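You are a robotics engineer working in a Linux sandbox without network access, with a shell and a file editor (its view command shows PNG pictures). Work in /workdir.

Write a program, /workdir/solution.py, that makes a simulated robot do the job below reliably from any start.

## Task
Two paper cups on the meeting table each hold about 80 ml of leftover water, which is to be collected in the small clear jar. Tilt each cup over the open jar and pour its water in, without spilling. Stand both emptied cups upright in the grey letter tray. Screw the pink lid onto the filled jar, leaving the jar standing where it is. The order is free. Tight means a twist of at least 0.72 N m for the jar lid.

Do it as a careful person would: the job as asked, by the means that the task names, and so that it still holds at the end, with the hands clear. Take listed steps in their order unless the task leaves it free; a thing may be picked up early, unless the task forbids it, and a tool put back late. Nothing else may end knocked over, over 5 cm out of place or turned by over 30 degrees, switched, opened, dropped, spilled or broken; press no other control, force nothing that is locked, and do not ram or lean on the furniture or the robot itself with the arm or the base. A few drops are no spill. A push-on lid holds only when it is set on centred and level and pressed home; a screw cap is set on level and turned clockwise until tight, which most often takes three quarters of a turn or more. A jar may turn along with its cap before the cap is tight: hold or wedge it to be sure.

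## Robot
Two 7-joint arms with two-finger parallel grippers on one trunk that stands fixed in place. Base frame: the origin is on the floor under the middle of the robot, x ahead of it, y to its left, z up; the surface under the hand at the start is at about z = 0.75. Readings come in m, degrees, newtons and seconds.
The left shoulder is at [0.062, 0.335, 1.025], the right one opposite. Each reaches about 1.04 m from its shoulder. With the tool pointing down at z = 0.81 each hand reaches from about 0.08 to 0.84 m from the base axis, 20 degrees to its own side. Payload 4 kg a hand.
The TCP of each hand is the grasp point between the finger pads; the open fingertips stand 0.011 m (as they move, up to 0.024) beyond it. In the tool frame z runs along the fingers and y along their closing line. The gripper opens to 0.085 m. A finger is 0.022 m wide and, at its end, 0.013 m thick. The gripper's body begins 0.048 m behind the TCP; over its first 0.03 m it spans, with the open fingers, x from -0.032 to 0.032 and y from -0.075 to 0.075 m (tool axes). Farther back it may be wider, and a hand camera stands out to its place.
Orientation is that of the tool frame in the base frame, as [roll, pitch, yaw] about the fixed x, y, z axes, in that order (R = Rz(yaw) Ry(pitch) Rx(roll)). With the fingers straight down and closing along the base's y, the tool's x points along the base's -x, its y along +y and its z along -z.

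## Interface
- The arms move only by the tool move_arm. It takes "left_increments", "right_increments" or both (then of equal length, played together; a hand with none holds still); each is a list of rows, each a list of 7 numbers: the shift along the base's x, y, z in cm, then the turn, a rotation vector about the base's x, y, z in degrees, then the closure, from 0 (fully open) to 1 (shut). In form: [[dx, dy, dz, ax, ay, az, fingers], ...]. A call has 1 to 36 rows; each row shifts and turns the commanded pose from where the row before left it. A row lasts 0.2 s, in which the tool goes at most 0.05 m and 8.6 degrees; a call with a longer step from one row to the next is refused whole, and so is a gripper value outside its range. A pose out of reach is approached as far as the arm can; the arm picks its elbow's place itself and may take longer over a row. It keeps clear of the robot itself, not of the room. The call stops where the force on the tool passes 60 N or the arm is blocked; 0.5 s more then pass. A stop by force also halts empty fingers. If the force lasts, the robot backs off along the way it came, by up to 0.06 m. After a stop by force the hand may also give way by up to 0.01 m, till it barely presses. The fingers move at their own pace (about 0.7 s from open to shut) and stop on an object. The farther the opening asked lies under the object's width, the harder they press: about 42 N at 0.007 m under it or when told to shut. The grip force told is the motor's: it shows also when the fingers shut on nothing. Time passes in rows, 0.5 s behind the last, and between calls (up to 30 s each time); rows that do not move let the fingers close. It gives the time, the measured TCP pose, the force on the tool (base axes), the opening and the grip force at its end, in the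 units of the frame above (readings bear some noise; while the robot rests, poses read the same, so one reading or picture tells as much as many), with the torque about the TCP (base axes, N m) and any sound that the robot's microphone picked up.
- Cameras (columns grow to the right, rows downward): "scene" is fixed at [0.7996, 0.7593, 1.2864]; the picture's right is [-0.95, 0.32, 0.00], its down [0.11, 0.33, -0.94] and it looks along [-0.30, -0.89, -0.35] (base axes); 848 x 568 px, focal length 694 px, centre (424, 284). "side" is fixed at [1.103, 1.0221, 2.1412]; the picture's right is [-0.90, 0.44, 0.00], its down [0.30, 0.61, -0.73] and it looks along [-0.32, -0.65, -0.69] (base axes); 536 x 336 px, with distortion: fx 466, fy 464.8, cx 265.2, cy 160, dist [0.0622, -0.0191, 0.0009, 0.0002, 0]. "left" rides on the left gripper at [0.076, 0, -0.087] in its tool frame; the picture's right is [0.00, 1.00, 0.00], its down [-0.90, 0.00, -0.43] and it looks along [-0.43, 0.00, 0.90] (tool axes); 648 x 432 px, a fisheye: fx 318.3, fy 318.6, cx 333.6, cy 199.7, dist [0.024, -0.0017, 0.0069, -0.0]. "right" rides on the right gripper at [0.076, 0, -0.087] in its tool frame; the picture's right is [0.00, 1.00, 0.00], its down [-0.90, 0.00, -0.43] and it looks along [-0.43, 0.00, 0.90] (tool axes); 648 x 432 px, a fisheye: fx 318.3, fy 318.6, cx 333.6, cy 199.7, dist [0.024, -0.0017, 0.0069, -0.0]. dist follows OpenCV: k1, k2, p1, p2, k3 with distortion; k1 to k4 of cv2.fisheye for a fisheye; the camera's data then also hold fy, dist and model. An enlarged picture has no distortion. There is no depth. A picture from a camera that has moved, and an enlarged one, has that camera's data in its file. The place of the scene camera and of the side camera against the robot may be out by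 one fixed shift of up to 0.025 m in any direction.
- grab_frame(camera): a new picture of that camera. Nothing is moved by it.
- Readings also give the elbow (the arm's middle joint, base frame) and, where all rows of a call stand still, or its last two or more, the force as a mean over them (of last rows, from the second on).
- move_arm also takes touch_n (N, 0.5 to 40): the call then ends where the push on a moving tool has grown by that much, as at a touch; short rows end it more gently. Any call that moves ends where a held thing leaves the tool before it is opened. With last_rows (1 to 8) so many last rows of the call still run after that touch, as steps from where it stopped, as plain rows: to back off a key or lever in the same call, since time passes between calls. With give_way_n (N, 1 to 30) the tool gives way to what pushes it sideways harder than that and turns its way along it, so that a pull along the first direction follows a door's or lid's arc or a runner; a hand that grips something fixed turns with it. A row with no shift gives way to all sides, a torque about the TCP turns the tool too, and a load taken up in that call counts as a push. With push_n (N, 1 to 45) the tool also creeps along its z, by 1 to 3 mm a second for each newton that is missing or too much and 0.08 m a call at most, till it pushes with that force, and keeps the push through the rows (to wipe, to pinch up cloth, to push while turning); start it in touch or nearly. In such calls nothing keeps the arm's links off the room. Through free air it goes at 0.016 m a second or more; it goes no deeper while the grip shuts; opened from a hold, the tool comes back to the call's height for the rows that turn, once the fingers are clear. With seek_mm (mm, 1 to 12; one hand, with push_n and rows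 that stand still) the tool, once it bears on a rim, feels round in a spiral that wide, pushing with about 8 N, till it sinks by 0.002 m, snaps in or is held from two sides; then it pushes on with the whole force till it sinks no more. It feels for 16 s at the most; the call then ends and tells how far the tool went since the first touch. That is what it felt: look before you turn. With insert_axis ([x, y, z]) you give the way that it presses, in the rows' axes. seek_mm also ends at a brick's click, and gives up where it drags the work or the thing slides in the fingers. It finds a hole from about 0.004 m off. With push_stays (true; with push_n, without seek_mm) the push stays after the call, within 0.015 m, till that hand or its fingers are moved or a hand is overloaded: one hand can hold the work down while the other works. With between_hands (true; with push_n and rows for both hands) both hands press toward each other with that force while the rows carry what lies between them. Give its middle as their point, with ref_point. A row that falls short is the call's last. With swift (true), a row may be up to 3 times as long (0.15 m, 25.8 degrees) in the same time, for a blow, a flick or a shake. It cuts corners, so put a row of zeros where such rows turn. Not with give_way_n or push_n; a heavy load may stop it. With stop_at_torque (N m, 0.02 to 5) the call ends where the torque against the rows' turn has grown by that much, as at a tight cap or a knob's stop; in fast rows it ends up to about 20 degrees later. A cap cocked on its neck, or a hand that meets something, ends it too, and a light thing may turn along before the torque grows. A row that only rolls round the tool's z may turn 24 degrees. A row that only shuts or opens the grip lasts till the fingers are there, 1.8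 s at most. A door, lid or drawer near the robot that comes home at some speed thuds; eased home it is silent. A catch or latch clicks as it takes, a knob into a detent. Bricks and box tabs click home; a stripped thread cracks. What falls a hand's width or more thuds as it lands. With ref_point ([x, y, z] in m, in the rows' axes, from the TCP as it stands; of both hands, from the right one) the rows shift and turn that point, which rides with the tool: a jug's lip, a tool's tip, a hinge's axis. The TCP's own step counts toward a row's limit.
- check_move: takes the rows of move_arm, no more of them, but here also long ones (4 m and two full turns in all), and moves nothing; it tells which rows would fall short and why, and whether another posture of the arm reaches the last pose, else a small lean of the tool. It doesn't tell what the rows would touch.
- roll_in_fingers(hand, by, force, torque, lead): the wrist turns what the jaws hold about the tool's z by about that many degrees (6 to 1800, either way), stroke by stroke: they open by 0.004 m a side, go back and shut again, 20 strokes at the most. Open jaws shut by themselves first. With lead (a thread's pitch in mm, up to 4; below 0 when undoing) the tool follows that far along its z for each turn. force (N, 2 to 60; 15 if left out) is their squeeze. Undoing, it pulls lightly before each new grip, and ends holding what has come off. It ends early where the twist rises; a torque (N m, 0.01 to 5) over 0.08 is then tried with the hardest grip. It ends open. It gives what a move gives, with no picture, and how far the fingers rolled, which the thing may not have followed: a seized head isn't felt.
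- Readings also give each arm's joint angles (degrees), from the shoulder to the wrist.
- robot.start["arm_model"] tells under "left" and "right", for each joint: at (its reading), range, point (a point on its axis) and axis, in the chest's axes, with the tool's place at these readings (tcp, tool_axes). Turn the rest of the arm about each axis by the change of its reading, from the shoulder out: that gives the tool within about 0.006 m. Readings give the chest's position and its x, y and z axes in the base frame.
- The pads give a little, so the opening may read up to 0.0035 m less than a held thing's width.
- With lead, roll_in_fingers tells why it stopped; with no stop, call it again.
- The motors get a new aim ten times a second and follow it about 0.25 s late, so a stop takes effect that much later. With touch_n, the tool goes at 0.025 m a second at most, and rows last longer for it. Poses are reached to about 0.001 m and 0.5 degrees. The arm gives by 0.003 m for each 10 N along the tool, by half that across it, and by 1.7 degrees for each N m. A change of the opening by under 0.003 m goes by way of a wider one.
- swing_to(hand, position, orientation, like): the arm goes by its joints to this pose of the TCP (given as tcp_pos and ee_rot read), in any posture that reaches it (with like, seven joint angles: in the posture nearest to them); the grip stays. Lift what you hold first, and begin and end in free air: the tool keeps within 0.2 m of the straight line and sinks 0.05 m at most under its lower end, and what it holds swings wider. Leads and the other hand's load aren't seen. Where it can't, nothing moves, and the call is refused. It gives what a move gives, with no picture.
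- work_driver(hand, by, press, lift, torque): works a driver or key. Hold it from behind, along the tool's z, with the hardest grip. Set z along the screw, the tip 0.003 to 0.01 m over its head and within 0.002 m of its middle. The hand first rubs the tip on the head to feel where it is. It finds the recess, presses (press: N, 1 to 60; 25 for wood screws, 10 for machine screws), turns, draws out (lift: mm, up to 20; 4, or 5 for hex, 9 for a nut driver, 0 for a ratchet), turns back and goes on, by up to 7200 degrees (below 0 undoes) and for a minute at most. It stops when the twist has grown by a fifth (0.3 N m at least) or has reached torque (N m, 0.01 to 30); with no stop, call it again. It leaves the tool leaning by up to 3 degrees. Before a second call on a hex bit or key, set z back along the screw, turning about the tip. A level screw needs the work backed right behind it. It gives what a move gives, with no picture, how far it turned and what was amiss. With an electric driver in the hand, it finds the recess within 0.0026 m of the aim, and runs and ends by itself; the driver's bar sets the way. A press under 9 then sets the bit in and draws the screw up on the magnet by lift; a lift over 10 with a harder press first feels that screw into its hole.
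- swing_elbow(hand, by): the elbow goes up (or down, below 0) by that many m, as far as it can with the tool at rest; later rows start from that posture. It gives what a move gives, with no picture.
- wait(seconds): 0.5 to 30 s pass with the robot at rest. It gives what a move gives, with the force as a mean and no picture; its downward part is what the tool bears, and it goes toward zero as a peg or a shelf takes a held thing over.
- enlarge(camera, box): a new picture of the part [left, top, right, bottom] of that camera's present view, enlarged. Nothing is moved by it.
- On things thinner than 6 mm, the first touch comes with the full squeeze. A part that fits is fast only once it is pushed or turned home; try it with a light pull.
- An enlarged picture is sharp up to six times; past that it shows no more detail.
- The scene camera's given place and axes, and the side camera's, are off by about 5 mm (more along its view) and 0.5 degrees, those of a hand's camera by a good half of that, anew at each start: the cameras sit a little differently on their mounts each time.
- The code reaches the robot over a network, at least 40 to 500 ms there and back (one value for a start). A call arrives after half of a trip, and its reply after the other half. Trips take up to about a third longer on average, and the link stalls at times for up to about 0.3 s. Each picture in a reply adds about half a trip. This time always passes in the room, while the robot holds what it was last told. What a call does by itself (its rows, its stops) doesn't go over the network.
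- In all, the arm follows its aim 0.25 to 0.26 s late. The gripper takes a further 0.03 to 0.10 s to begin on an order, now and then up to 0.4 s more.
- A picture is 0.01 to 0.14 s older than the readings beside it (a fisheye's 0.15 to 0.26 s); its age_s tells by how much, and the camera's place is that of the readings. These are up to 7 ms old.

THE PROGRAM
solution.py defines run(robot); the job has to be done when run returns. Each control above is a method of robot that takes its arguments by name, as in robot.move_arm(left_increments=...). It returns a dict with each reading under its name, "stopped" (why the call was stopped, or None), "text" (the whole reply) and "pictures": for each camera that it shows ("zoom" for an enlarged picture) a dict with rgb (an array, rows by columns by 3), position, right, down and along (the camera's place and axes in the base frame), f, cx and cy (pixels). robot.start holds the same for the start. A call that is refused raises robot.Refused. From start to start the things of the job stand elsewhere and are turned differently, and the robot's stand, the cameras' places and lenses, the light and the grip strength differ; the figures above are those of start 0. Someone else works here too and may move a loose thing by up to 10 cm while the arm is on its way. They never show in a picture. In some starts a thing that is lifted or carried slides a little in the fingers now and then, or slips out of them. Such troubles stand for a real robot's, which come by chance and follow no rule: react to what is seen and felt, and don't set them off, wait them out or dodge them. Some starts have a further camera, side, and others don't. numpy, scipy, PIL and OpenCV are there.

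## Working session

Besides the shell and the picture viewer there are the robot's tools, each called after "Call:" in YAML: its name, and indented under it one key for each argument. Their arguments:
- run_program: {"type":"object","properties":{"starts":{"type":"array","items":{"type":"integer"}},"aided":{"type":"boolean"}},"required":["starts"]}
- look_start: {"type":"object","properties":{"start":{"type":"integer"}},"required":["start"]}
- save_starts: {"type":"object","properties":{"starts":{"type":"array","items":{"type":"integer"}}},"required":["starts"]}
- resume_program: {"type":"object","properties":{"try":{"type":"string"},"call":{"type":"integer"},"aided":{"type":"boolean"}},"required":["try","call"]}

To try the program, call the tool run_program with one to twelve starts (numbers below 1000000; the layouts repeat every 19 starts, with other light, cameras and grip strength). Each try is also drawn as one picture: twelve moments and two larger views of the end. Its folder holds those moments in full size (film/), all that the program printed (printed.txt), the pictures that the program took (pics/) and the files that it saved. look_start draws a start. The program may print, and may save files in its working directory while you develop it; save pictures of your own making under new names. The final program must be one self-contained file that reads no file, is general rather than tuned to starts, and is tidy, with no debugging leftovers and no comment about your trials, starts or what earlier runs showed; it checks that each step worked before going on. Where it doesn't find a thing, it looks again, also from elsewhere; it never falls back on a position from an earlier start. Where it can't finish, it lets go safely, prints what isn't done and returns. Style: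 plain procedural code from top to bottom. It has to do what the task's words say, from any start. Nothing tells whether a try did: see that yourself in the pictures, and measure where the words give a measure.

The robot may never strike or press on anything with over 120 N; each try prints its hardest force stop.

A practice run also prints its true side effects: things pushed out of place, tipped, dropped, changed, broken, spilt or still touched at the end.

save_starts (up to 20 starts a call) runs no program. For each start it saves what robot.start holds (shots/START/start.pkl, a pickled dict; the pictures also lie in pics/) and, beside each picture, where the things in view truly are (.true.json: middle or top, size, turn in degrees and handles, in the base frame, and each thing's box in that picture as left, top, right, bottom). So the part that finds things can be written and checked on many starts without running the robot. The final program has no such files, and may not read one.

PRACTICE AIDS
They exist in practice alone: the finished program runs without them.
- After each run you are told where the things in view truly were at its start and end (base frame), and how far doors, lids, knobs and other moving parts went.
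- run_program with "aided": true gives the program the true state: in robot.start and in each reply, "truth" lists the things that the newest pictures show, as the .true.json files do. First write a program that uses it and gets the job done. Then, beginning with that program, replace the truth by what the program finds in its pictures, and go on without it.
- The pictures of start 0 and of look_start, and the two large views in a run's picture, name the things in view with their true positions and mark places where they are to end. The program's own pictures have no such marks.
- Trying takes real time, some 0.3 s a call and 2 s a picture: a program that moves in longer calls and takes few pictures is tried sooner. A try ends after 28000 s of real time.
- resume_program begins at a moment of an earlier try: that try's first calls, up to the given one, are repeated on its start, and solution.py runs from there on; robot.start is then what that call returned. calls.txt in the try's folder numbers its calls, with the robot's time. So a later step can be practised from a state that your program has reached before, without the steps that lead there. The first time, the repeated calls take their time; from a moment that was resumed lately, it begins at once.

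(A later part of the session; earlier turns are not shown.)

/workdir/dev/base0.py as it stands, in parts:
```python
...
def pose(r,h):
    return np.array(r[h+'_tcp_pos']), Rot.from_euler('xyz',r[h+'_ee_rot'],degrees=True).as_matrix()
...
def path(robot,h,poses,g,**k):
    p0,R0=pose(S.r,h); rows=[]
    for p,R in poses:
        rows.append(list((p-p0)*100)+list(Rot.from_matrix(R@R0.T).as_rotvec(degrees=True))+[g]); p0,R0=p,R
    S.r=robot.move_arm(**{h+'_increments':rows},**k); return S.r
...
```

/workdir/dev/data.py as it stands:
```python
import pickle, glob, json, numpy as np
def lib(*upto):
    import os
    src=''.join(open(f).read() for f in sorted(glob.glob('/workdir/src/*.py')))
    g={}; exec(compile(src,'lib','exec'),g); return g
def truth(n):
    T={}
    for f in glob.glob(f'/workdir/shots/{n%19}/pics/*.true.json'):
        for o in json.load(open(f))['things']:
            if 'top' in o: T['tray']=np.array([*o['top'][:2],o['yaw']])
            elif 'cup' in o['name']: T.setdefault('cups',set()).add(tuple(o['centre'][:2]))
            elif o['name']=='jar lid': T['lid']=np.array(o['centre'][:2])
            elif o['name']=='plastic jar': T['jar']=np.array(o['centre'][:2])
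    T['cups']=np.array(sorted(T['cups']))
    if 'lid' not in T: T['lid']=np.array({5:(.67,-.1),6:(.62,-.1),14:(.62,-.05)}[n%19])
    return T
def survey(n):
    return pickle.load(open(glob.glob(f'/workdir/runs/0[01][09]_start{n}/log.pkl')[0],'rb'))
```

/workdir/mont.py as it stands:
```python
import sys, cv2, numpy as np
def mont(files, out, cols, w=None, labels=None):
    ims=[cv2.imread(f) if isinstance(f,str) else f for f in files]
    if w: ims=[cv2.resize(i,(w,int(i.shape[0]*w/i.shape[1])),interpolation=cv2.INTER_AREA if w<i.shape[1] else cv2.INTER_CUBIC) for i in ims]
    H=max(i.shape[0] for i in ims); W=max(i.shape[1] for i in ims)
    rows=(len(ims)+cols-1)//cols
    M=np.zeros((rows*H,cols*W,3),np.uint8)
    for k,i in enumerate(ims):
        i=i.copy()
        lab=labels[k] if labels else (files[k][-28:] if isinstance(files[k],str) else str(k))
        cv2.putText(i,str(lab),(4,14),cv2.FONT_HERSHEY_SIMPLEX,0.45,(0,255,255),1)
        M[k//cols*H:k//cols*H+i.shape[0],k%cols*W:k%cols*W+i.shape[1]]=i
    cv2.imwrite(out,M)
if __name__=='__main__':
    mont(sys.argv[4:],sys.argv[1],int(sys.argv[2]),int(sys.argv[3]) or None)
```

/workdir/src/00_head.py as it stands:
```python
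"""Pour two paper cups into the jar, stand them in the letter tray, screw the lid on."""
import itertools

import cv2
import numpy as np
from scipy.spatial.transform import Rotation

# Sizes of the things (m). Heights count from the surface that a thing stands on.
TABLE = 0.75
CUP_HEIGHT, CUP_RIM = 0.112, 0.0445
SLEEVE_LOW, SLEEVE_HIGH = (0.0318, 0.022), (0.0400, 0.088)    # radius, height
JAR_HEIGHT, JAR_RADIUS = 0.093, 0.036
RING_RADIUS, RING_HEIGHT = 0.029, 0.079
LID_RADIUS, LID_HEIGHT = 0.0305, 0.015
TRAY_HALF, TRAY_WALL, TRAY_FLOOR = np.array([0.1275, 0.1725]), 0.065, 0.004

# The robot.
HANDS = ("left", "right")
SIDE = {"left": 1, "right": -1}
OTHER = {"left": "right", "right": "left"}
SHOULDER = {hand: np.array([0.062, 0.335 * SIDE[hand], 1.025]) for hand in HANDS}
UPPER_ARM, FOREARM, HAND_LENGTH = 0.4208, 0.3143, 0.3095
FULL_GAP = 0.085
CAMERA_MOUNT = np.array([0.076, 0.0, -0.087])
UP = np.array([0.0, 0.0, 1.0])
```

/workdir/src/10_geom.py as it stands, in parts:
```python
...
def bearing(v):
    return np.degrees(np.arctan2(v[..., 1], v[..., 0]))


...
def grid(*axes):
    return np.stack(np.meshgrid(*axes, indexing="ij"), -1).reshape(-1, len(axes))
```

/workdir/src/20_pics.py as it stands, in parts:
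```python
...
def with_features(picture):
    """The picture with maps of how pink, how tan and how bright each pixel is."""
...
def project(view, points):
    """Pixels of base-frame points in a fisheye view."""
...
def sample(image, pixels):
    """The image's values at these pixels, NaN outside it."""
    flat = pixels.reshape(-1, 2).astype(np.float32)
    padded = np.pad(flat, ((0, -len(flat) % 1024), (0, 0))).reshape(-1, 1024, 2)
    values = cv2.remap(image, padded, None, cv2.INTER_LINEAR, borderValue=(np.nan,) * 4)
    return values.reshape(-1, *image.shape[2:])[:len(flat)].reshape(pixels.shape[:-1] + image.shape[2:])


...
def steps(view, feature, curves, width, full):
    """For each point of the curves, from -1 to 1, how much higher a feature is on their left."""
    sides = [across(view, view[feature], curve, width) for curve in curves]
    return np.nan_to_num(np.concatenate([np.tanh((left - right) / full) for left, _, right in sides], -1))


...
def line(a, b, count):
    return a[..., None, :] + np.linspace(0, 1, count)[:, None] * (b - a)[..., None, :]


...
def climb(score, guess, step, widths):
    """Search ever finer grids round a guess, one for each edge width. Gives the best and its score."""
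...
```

```bash
cd /workdir; cat > src/30_calib.py <<'E'


def camera_place(pictures):
    """Where a hand's camera sits in the tool frame, from the edges of the open finger pads."""
    c, s = np.cos(CAMERA_TILT), np.sin(CAMERA_TILT)
    view = dict(pictures[0], light=np.mean([with_features(p)["light"] for p in pictures], 0), position=np.zeros(3),
                right=np.array([0, 1, 0]), down=np.array([-c, 0, -s]), along=np.array([-s, 0, c]))
    y = FULL_GAP / 2
    pad = [line(np.array(a), np.array(b), 12) for a, b in (([0.011, y + 0.0055, 0.0071], [0.011, y + 0.001, 0.0071]),
                                                           ([0.006, y, 0.011], [-0.006, y, 0.011]),
                                                           ([-0.011, y, 0.005], [-0.011, y, -0.022]))]
    pads = [edge[::-1] for edge in pad] + [edge * [1, -1, 1] for edge in pad]

    def score(places, width):
        return steps(view, "light", [edge - places[:, None] for edge in pads], width, 1.0).mean(-1)

    places = CAMERA_MOUNT + grid(*[np.linspace(-0.01, 0.01, 17)] * 3)
    place, fit = climb(score, places[score(places, 2.5).argmax()], [0.0006] * 3, [2, 1.5, 1, 1, 1])
    return place if fit > 0.3 else CAMERA_MOUNT
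E
sed -i 's/^CAMERA_MOUNT = .*/CAMERA_MOUNT, CAMERA_TILT = np.array([0.076, 0.0, -0.087]), np.radians(25.5)/' src/00_head.py
cat > dev/m5.py <<'E'
import sys; sys.path[:0]=['dev','.']
from data import *; globals().update(lib())
from base0 import pose
import time
out={}
for n in range(19,38):
    L=survey(n)
    for h in HANDS:
        t=time.time(); m=camera_place([r['pictures'][h] for t_,r in L if h in r['pictures']]); out[n,h]=m
        m1=camera_place([L[0][1]['pictures'][h]])
        print(n,h,((m-CAMERA_MOUNT)*1e3).round(1),((m1-m)*1e3).round(1),round(time.time()-t,2))
pickle.dump(out,open('dev/mount.pkl','wb'))
O=np.array(list(out.values()))-CAMERA_MOUNT; print(O.mean(0)*1e3,O.std(0)*1e3)
E
python dev/m5.py
cat >> dev/data.py <<'E'
def views(n,g,start=True):
    from base0 import pose
    M=pickle.load(open('/workdir/dev/mount.pkl','rb')); V=[]
    for t,r in survey(n):
        for h in ('left','right'):
            if h in r['pictures'] and (start or t!='start'):
                p,R=pose(r,h); V.append(dict(g['with_features'](r['pictures'][h]),position=p+R@M[n,h],hand=h,raw=r['pictures'][h]['position'],R=R))
    return V
E
```

```text
19 left [ 1.7  3.2 -1.5] [-0.1  0.   0. ] 0.3
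19 right [0.6 0.3 1.9] [-0.1  0.2 -0.2] 0.3
20 left [ 0.3  0.2 -4. ] [-0.3 -0.1  0. ] 0.42
20 right [-3.7 -1.2  0.4] [-0.2  0.1 -0.4] 0.34
21 left [-0.4  3.8  1.2] [-0.1  0.  -0.2] 0.29
21 right [-5.3 -2.4  7. ] [-0.1  0.2 -0.2] 0.26
22 left [-1.2 -0.5 -1. ] [-0.2  0.1 -0.1] 0.35
22 right [-0.9 -2.1  2.6] [-0.2  0.1 -0.2] 0.3
23 left [ 3.9 -4.1 -4.2] [-0.1  0.   0.1] 0.33
23 right [ 2.5  1.3 -3.4] [-0.1  0.1 -0.4] 0.31
24 left [-0.7  0.2 -3.2] [-0.2  0.   0.1] 0.33
24 right [ 1.3 -2.   3.2] [-0.   0.1 -0.1] 0.32
25 left [ 1.3  3.  -3.4] [-0.3  0.   0. ] 0.29
25 right [0. 0. 0.] [0.4 1.9 1.2] 0.31
26 left [ 1.2 -0.4 -2.2] [-0.1  0.  -0.1] 0.37
26 right [-0.9 -0.1  2.6] [-0.3  0.1 -0.1] 0.29
27 left [0.1 1.5 3. ] [-0.  0. -0.] 0.43
27 right [-3.  -7.5  2.7] [-0.1  0.1 -0.2] 0.4
28 left [-1.2  2.6  2.8] [-0.2  0.  -0.1] 0.42
28 right [-0.8 -1.5 -0.9] [-0.3  0.1 -0.4] 0.42
29 left [-1.3  0.5  2.1] [-0.   0.1 -0.1] 0.28
29 right [-0.7  1.4  7.4] [-0.   0.1 -0.4] 0.28
30 left [-2.6  2.5  2.5] [-0.3  0.   0. ] 0.3
30 right [-0.   2.9  3.1] [-0.2  0.1 -0.2] 0.29
31 left [1.2 2.9 1. ] [-0.2  0.   0.1] 0.32
31 right [-6.4  1.7  8.6] [-0.1  0.1 -0.2] 0.3
32 left [ 0.6 -3.7  0.7] [-0.2  0.1  0.1] 0.32
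32 right [ 0.6 -2.3 -2. ] [-0.3  0.  -0.3] 0.31
33 left [-1.7  0.   1.1] [-0.4  0.1  0. ] 0.34
33 right [-1.  -0.5  4.6] [-0.2  0.1 -0.4] 0.41
34 left [-1.2 -6.   0.1] [-0.2 -0.   0. ] 0.44
34 right [0. 0. 0.] [ 4.1 -3.7 -5.2] 0.45
35 left [-3.4  2.4  4. ] [-0.1  0.  -0.1] 0.56
35 right [0. 0. 0.] [-2.3 -2.2  3.3] 0.58
36 left [-2.  -3.   1.1] [-0.2  0.  -0.1] 0.53
36 right [ 0.2 -2.   2.2] [ 0.1  0.2 -0.3] 0.47
37 left [-1.9  0.5  4.5] [-0.2  0.  -0.1] 0.44
37 right [-1.  -2.9  2.9] [ 0.   0.1 -0.4] 0.44
[-0.67769352 -0.28972803  1.24768174] [1.96185529 2.52796977 3.02300598]
```

```bash
cd /workdir; sed -i 's/    return place if fit > 0.3 else CAMERA_MOUNT/    return place, fit/' src/30_calib.py; cat > dev/m5.py <<'E'
import sys; sys.path[:0]=['dev','.']
from data import *; globals().update(lib())
from base0 import pose
from mont import mont
out={}; ims=[]
for n in range(19,38):
    L=survey(n)
    for h in HANDS:
        P=[r['pictures'][h] for t_,r in L if h in r['pictures']]
        m,f=camera_place(P); out[n,h]=m
        print(n,h,((m-CAMERA_MOUNT)*1e3).round(1),round(f,2),np.round([camera_place([p])[1] for p in P],2))
        if n in (25,34,21): ims.append(cv2.resize((np.mean([p['rgb'][220:432,150:520] for p in P],0)/255)**.5*255,None,fx=2,fy=2).astype(np.uint8)[...,::-1])
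pickle.dump(out,open('dev/mount.pkl','wb'))
mont(ims,'v/a.png',2)
E
python dev/m5.py
```

```text
19 left [ 1.7  3.2 -1.5] 0.57 [0.6  0.38 0.62 0.67]
19 right [0.6 0.3 1.9] 0.45 [0.57 0.39 0.45 0.5 ]
20 left [ 0.3  0.2 -4. ] 0.45 [0.58 0.34 0.3  0.57]
20 right [-3.7 -1.2  0.4] 0.33 [0.55 0.22 0.3  0.42]
21 left [-0.4  3.8  1.2] 0.47 [0.53 0.32 0.42 0.58]
21 right [-5.3 -2.4  7. ] 0.43 [0.57 0.21 0.33 0.54]
22 left [-1.2 -0.5 -1. ] 0.47 [0.52 0.32 0.44 0.56]
22 right [-0.9 -2.1  2.6] 0.44 [0.6  0.2  0.33 0.54]
23 left [ 3.9 -4.1 -4.2] 0.44 [0.47 0.3  0.47 0.52]
23 right [ 2.5  1.3 -3.4] 0.47 [0.62 0.2  0.37 0.56]
24 left [-0.7  0.2 -3.2] 0.43 [0.58 0.32 0.31 0.49]
24 right [ 1.3 -2.   3.2] 0.32 [0.56 0.24 0.23 0.22]
25 left [ 1.3  3.  -3.4] 0.44 [0.63 0.35 0.27 0.52]
25 right [0.6 1.7 1.3] 0.28 [0.48 0.22 0.15 0.3 ]
26 left [ 1.2 -0.4 -2.2] 0.53 [0.54 0.38 0.5  0.64]
26 right [-0.9 -0.1  2.6] 0.42 [0.6  0.21 0.3  0.54]
27 left [0.1 1.5 3. ] 0.53 [0.61 0.35 0.53 0.58]
27 right [-3.  -7.5  2.7] 0.41 [0.55 0.34 0.4  0.47]
28 left [-1.2  2.6  2.8] 0.43 [0.5  0.34 0.3  0.56]
28 right [-0.8 -1.5 -0.9] 0.35 [0.57 0.29 0.28 0.46]
29 left [-1.3  0.5  2.1] 0.48 [0.52 0.33 0.43 0.6 ]
29 right [-0.7  1.4  7.4] 0.42 [0.53 0.25 0.29 0.56]
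30 left [-2.6  2.5  2.5] 0.39 [0.49 0.33 0.3  0.45]
30 right [-0.   2.9  3.1] 0.33 [0.54 0.27 0.2  0.29]
31 left [1.2 2.9 1. ] 0.4 [0.52 0.32 0.23 0.51]
31 right [-6.4  1.7  8.6] 0.4 [0.62 0.27 0.28 0.46]
32 left [ 0.6 -3.7  0.7] 0.48 [0.59 0.39 0.37 0.54]
32 right [ 0.6 -2.3 -2. ] 0.35 [0.58 0.27 0.22 0.34]
33 left [-1.7  0.   1.1] 0.43 [0.55 0.36 0.32 0.51]
33 right [-1.  -0.5  4.6] 0.33 [0.46 0.28 0.22 0.33]
34 left [-1.2 -6.   0.1] 0.43 [0.58 0.36 0.37 0.35]
34 right [ 6.3 -4.8 -7.8] 0.29 [0.39 0.26 0.29 0.32]
35 left [-3.4  2.4  4. ] 0.48 [0.71 0.33 0.35 0.46]
35 right [ 5.  -6.5 -6.5] 0.27 [0.42 0.25 0.31 0.3 ]
36 left [-2.  -3.   1.1] 0.48 [0.56 0.34 0.49 0.52]
36 right [ 0.2 -2.   2.2] 0.39 [0.52 0.25 0.3  0.5 ]
37 left [-1.9  0.5  4.5] 0.49 [0.52 0.36 0.44 0.61]
37 right [-1.  -2.9  2.9] 0.37 [0.46 0.19 0.3  0.47]
```

View /workdir/v/a.png

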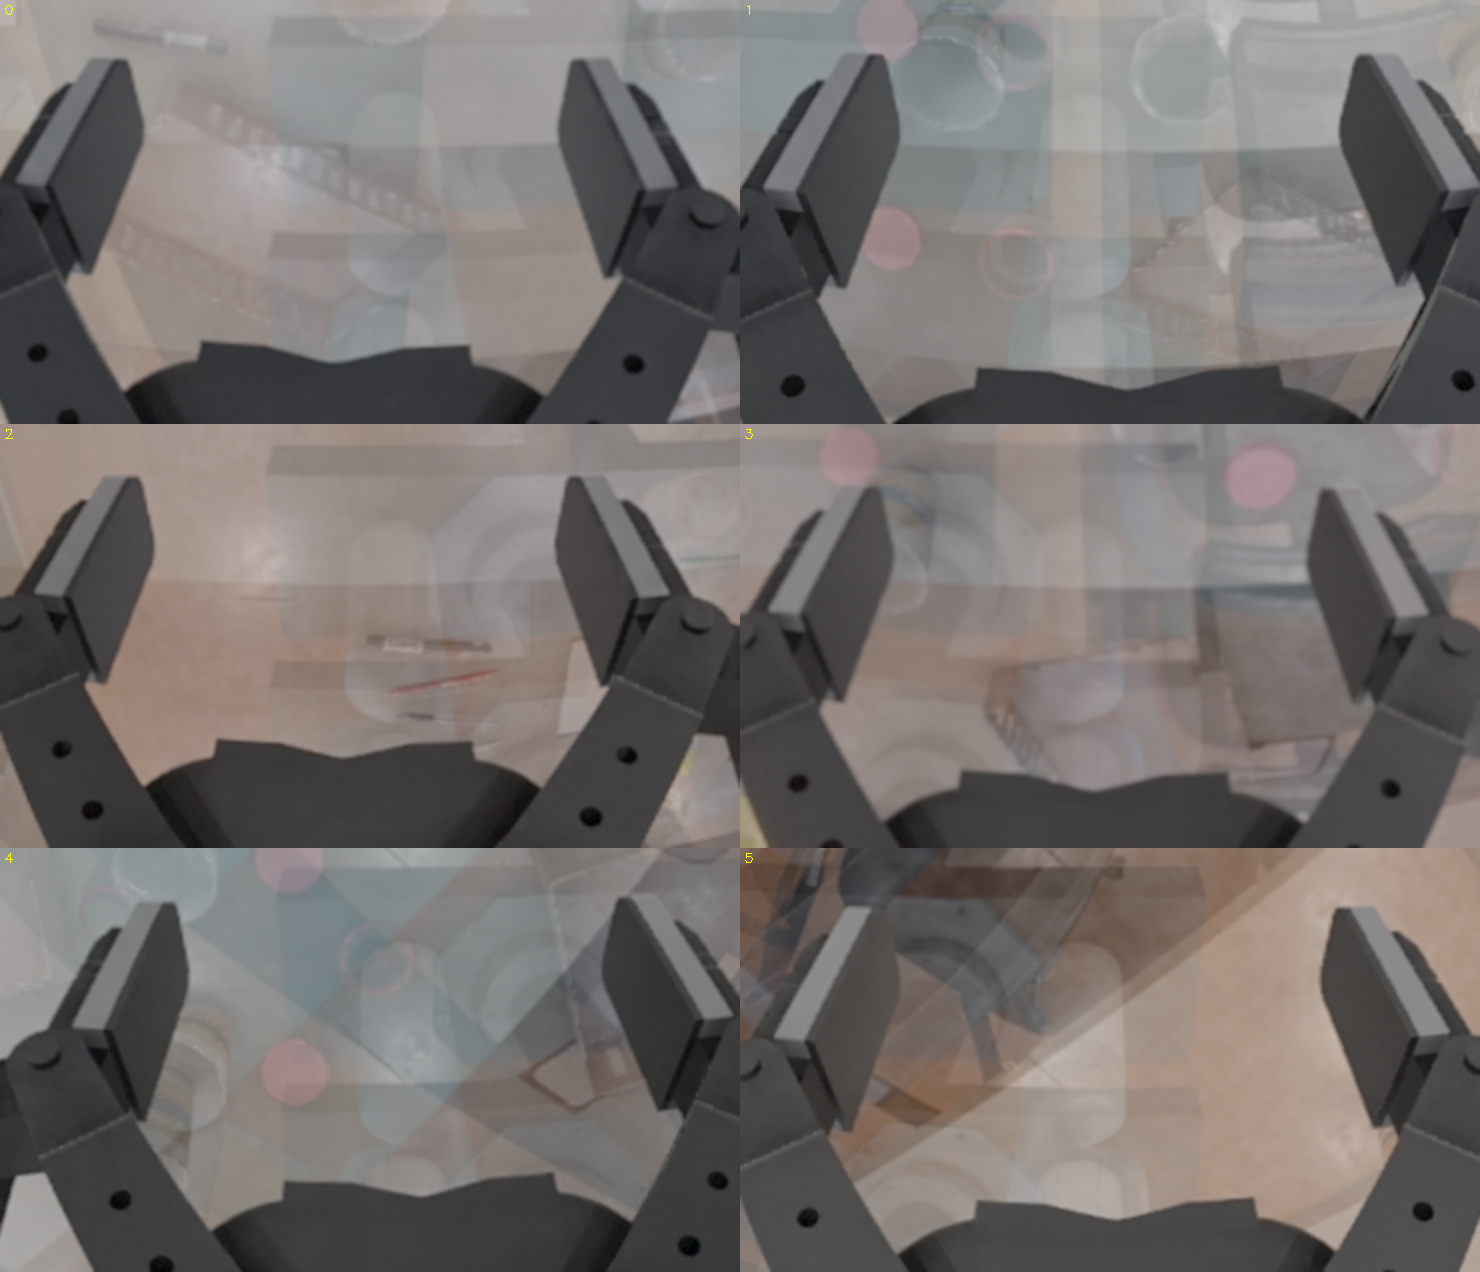

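```bash
cd /workdir; cat > src/30_calib.py <<'E'


def camera_place(view):
    """Where a hand's camera sits in the tool frame, from the edges of the open finger pads. Gives the fit too."""
    c, s = np.cos(CAMERA_TILT), np.sin(CAMERA_TILT)
    view = dict(view, position=np.zeros(3), right=[0, 1, 0], down=[-c, 0, -s], along=[-s, 0, c])
    y = FULL_GAP / 2
    corners = np.array([[[0.011, y + 0.0055, 0.0071], [0.011, y + 0.001, 0.0071]],
                        [[0.006, y, 0.011], [-0.006, y, 0.011]],
                        [[-0.011, y, 0.005], [-0.011, y, -0.022]]])
    pad = line(corners[:, 0], corners[:, 1], 12)
    outline = [*pad[:, ::-1], *pad * [1, -1, 1]]

    def score(places, width):
        return steps(view, "light", [edge - places[:, None] for edge in outline], width, 1.0).mean(-1)

    places = CAMERA_MOUNT + grid(*[np.linspace(-0.01, 0.01, 15)] * 3)
    return climb(score, places[score(places, 2.5).argmax()], [0.0007] * 3, [2, 1.5, 1, 1, 1])
E
cat > dev/m5.py <<'E'
import sys; sys.path[:0]=['dev','.']
from data import *; globals().update(lib())
out={}
for n in range(19,38):
    L=survey(n)
    for h in HANDS:
        out[n,h]=max([camera_place(with_features(r['pictures'][h])) for t_,r in L if h in r['pictures']],key=lambda x:x[1])[0]
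pickle.dump(out,open('dev/mount.pkl','wb'))
E
python dev/m5.py
cat > dev/m6.py <<'E'
import sys; sys.path[:0]=['dev','.']
from data import *; G=lib(); globals().update(G)
from mont import mont
np.set_printoptions(suppress=True,linewidth=200,precision=2)
ims=[]
for n in range(19,38):
    V=views(n,G); T=truth(n); v=V[-1] if n%19 not in (15,16) else V[-2]
    col=lambda P:np.nanmedian(sample(v['colour'],project(v,P)).reshape(-1,3),0)
    tr=at(T['tray'][:2]+grid(*[np.linspace(-.05,.05,9)]*2),0)
    run=at(T['lid']+[.06,0]+grid(*[np.linspace(-.01,.01,5)]*2),0)
    allp=np.median(v['colour'][:250].reshape(-1,3),0)
    print(n,'median',allp,'tray',col(tr)-allp,'runner',col(run)-allp)
    for c in T['cups']:
        v=V[4+n%2]; u=project(v,at(c,.056)); 
        if 40<u[0]<608 and 40<u[1]<392 and len(ims)<18:
            im=cv2.resize(v['rgb'][int(u[1])-40:int(u[1])+40,int(u[0])-40:int(u[0])+40,::-1],None,fx=4,fy=4,interpolation=cv2.INTER_CUBIC)
            for r,hh in (SLEEVE_LOW,SLEEVE_HIGH,(CUP_RIM,CUP_HEIGHT)):
                for q in project(v,arc(at(c,hh),r,0,0,360,25)): cv2.circle(im,tuple(((q-u.astype(int)+40.5)*4).astype(int)),1,(0,0,255),-1)
            ims.append(im)
mont(ims,'v/a.png',6)
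E
python dev/m6.py
```

```text
19 median [ 5.97  0.05 -0.03] tray [-0.02 -0.09  0.15] runner [-0.56 -0.46  0.18]
20 median [ 5.91 -0.02 -0.03] tray [-0.22 -0.09  0.16] runner [-0.54 -0.45  0.19]
21 median [ 5.98  0.04 -0.07] tray [-0.13 -0.09  0.14] runner [-0.6  -0.45  0.17]
22 median [ 6.08 -0.01 -0.01] tray [-0.13 -0.09  0.16] runner [-1.05 -0.21  0.13]
23 median [ 5.73 -0.1  -0.02] tray [-0.05 -0.09  0.17] runner [-0.42 -0.43  0.18]
24 median [ 5.99 -0.04  0.04] tray [-0.13 -0.09  0.17] runner [-0.47 -0.42  0.2 ]
25 median [ 6.01  0.12 -0.05] tray [-0.08 -0.09  0.14] runner [-0.46 -0.44  0.16]
26 median [ 6.12 -0.01 -0.02] tray [-0.2  -0.09  0.16] runner [-0.67 -0.34  0.14]
27 median [ 6.    0.05 -0.05] tray [ 0.02 -0.09  0.14] runner [-0.51 -0.44  0.19]
28 median [ 6.14  0.05 -0.04] tray [-0.18 -0.09  0.15] runner [-0.56 -0.44  0.17]
29 median [ 5.98  0.   -0.01] tray [-0.01 -0.09  0.15] runner [-0.51 -0.44  0.18]
30 median [ 6.16 -0.02 -0.04] tray [-0.27 -0.1   0.16] runner [-0.52 -0.45  0.18]
31 median [ 6.    0.05 -0.01] tray [-0.2  -0.09  0.16] runner [-0.52 -0.43  0.2 ]
32 median [ 6.05  0.   -0.04] tray [-0.07 -0.08  0.14] runner [-0.47 -0.44  0.17]
33 median [ 6.09  0.01 -0.04] tray [-0.26 -0.09  0.15] runner [-0.58 -0.45  0.18]
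34 median [ 5.88  0.05 -0.06] tray [-0.12 -0.09  0.16] runner [-0.38 -0.37  0.17]
35 median [ 5.89  0.08 -0.08] tray [-0.07 -0.09  0.12] runner [-0.4  -0.38  0.14]
36 median [ 5.93  0.08 -0.11] tray [-0.12 -0.09  0.15] runner [-1.11 -0.11  0.06]
37 median [ 6.18  0.03 -0.04] tray [-0.19 -0.09  0.15] runner [-1.19 -0.04  0.05]
```

View /workdir/v/a.png

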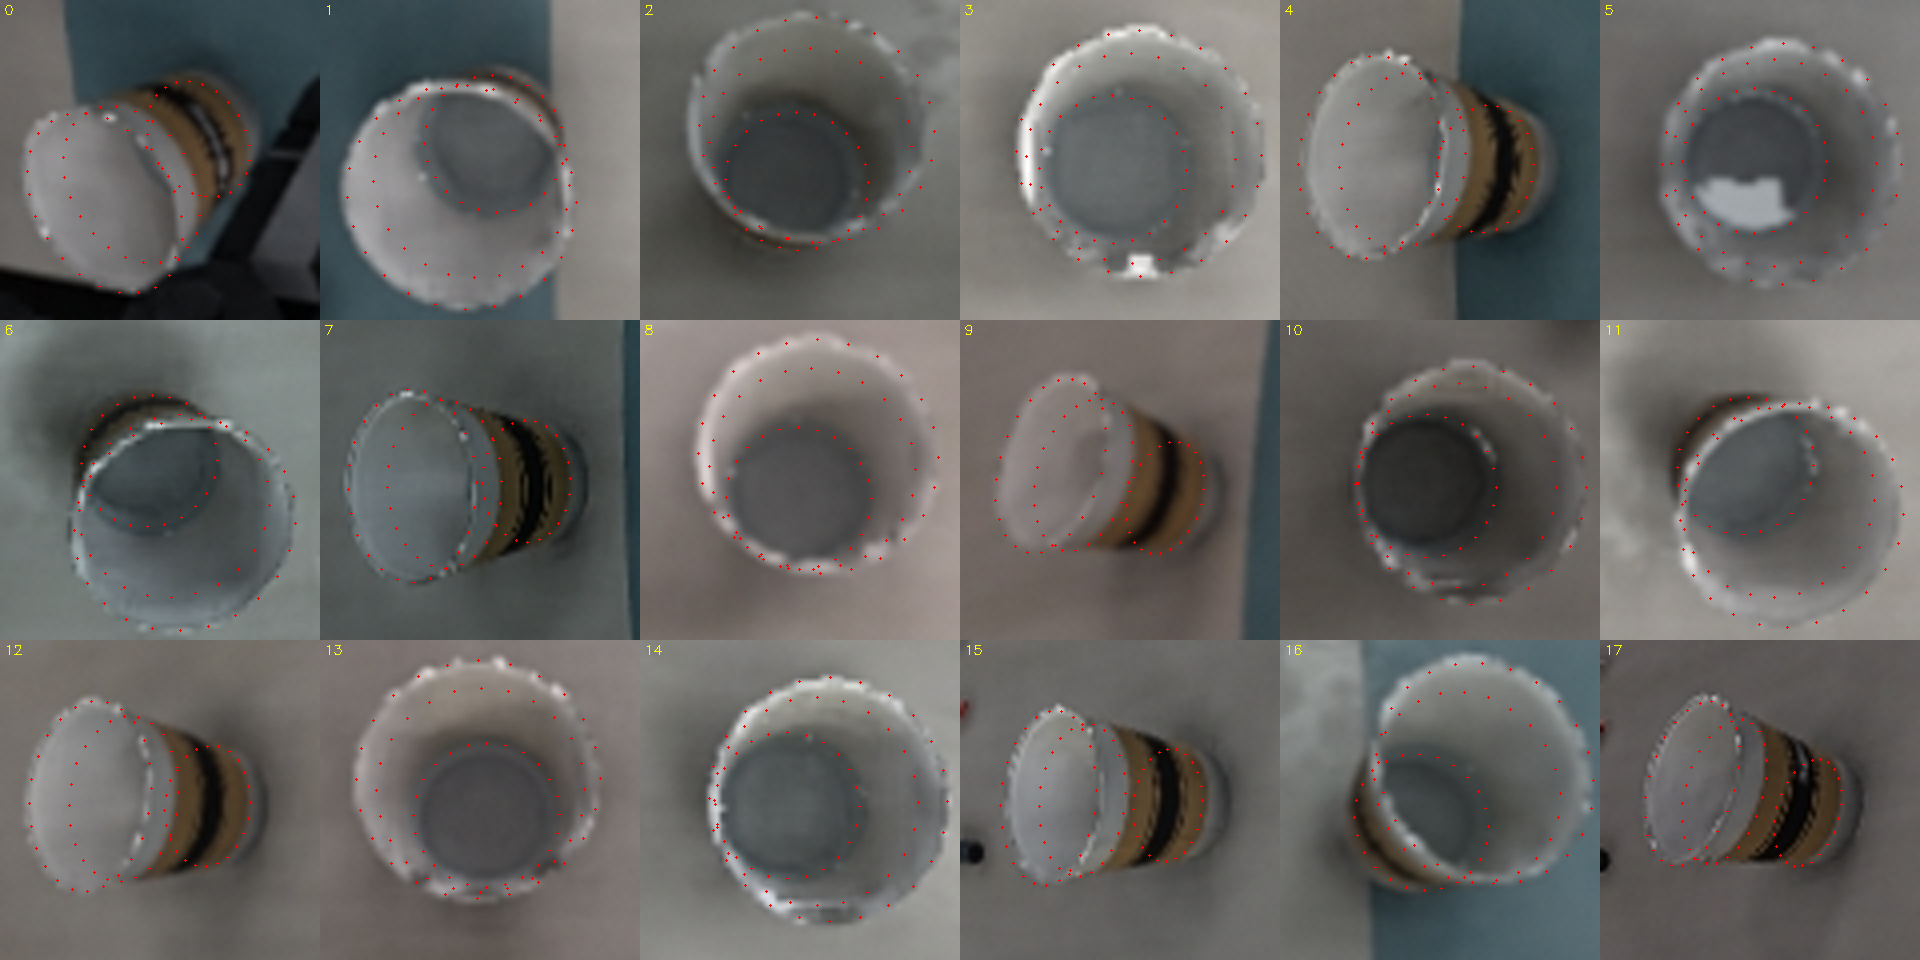

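```bash
cd /workdir; cat > dev/m7.py <<'E'
import sys; sys.path[:0]=['dev','.']
from data import *; G=lib(); globals().update(G)
from mont import mont
np.set_printoptions(suppress=True,linewidth=200,precision=3)
hs=np.arange(0,.115,.002); prof=[]; ring=[]; lid=[]
RH=grid(np.arange(.024,.036,.0005),np.arange(.070,.094,.001)); LH=grid(np.arange(.028,.034,.00025),np.arange(.008,.02,.001))
for n in range(19,38):
    V=views(n,G); T=truth(n)
    for v in V:
        for c in T['cups']:
            d=at(c,.06)-v['position']; el=np.degrees(np.arctan2(-d[2],np.hypot(*d[:2])))
            u=project(v,at(c,.06))
            if el<55 and np.linalg.norm(d)<.7 and 40<u[0]<608 and 30<u[1]<220:
                P=np.array([arc(at(c,h),.0295+.13*h,bearing(-d),-40,40,9) for h in hs])
                prof.append(np.stack([np.nanmean(sample(v[k],project(v,P)),1) for k in ('tan','light')],1))
        u=project(v,at(T['jar'],.08))
        if 40<u[0]<608 and 30<u[1]<220:
            P=np.array([arc(at(T['jar'],h),r,0,0,350,36) for r,h in RH]); ring.append(np.nanmean(sample(v['pink'],project(v,P)),1))
P=np.nanmean(prof,0); print(len(prof)); print(np.c_[hs,P])
r=np.nanmean(ring,0).reshape(24,-1); i=np.unravel_index(r.argmax(),r.shape); print(len(ring),RH[r.argmax()],r.max()); print(r[:,i[1]]); print(r[i[0]])
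E
python dev/m7.py 2>&1 | grep -v Warn; ls runs/00[3-8]*/pics | head -120 | tr '\n' ' '
```

```text
19
[[ 0.    -0.022  5.216]
 [ 0.002 -0.018  5.21 ]
 [ 0.004 -0.013  5.217]
 [ 0.006 -0.008  5.238]
 [ 0.008 -0.003  5.268]
 [ 0.01   0.005  5.298]
 [ 0.012  0.016  5.323]
 [ 0.014  0.03   5.337]
 [ 0.016  0.048  5.337]
 [ 0.018  0.069  5.324]
 [ 0.02   0.092  5.301]
 [ 0.022  0.116  5.274]
 [ 0.024  0.137  5.25 ]
 [ 0.026  0.154  5.237]
 [ 0.028  0.165  5.234]
 [ 0.03   0.17   5.233]
 [ 0.032  0.171  5.226]
 [ 0.034  0.167  5.208]
 [ 0.036  0.159  5.171]
 [ 0.038  0.147  5.112]
 [ 0.04   0.13   5.035]
 [ 0.042  0.11   4.94 ]
 [ 0.044  0.083  4.834]
 [ 0.046  0.047  4.721]
 [ 0.048  0.006  4.618]
 [ 0.05  -0.031  4.542]
 [ 0.052 -0.057  4.503]
 [ 0.054 -0.062  4.507]
 [ 0.056 -0.048  4.539]
 [ 0.058 -0.017  4.595]
 [ 0.06   0.023  4.68 ]
 [ 0.062  0.066  4.797]
 [ 0.064  0.102  4.927]
 [ 0.066  0.129  5.051]
 [ 0.068  0.148  5.153]
 [ 0.07   0.162  5.225]
 [ 0.072  0.171  5.278]
 [ 0.074  0.177  5.31 ]
 [ 0.076  0.179  5.325]
 [ 0.078  0.176  5.334]
 [ 0.08   0.166  5.348]
 [ 0.082  0.15   5.375]
 [ 0.084  0.127  5.423]
 [ 0.086  0.098  5.49 ]
 [ 0.088  0.068  5.571]
 [ 0.09   0.041  5.649]
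 [ 0.092  0.022  5.712]
 [ 0.094  0.009  5.752]
 [ 0.096  0.001  5.773]
 [ 0.098 -0.003  5.784]
 [ 0.1   -0.005  5.793]
 [ 0.102 -0.006  5.804]
 [ 0.104 -0.006  5.82 ]
 [ 0.106 -0.005  5.838]
 [ 0.108 -0.004  5.854]
 [ 0.11  -0.003  5.855]
 [ 0.112 -0.001  5.83 ]
 [ 0.114  0.     5.792]]
75 [0.029 0.076] 0.048566114
[ 0.004  0.011  0.018  0.024  0.031  0.037  0.041  0.045  0.048  0.049  0.048  0.046  0.043  0.038  0.032  0.025  0.018  0.011  0.003 -0.004 -0.01  -0.016 -0.021 -0.025]
[ 0.034  0.038  0.041  0.044  0.047  0.048  0.049  0.048  0.047  0.044  0.041  0.037  0.033  0.028  0.023  0.019  0.014  0.01   0.006  0.003 -0.001 -0.004 -0.006 -0.009]
runs/003_start9/pics: 000_left.json 000_left.png 000_right.json 000_right.png 000_scene.json 000_scene.png 000_side.json 000_side.png 005_right.json 005_right.png 007_right.json 007_right.png 010_right.json 010_right.png 011_zoom.json 011_zoom.png 016_right.json 016_right.png 020_right.json 020_right.png 024_right.json 024_right.png 025_zoom.json 025_zoom.png 028_right.json 028_right.png 029_zoom.json 029_zoom.png 033_right.json 033_right.png 034_zoom.json 034_zoom.png 038_right.json 038_right.png 039_zoom.json 039_zoom.png 043_right.json 043_right.png 044_zoom.json 044_zoom.png 048_right.json 048_right.png 049_zoom.json 049_zoom.png 053_right.json 053_right.png 054_zoom.json 054_zoom.png 058_right.json 058_right.png 059_zoom.json 059_zoom.png 064_right.json 064_right.png 073_right.json 073_right.png  runs/004_start9/pics: 074_right.json 074_right.png 075_scene.json 075_scene.png 081_zoom.json 081_zoom.png 084_zoom.json 084_zoom.png 088_zoom.json 088_zoom.png 091_zoom.json 091_zoom.png 092_right.json 092_right.png  runs/005_start9/pics: 075_right.json 075_right.png 076_scene.json 076_scene.png 081_left.json 081_left.png 083_left.json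 083_left.png 089_left.json 089_left.png 090_zoom.json 090_zoom.png 092_left.json 092_left.png 097_right.json 097_right.png 101_right.json 101_right.png 103_right.json 103_right.png 105_left.json 105_left.png 106_right.json 106_right.png 114_left.json 114_left.png 115_right.json 115_right.png 116_zoom.json 116_zoom.png 118_left.json 118_left.png 119_right.json 119_right.png 120_zoom.json 120_zoom.png  runs/006_start9/pics: 122_zoom.json 122_zoom.png 127_right.json 127_right.png 131_right.json 131_right.png 137_right.json 
```

```bash
cd /workdir; python mont.py v/a.png 3 640 runs/003_start9/pics/{005,007,010,016,020,038}_right.png runs/005_start9/pics/{083_left,092_left,101_right,114_left,115_right,116_zoom}.png
```

```text
(no output)
```

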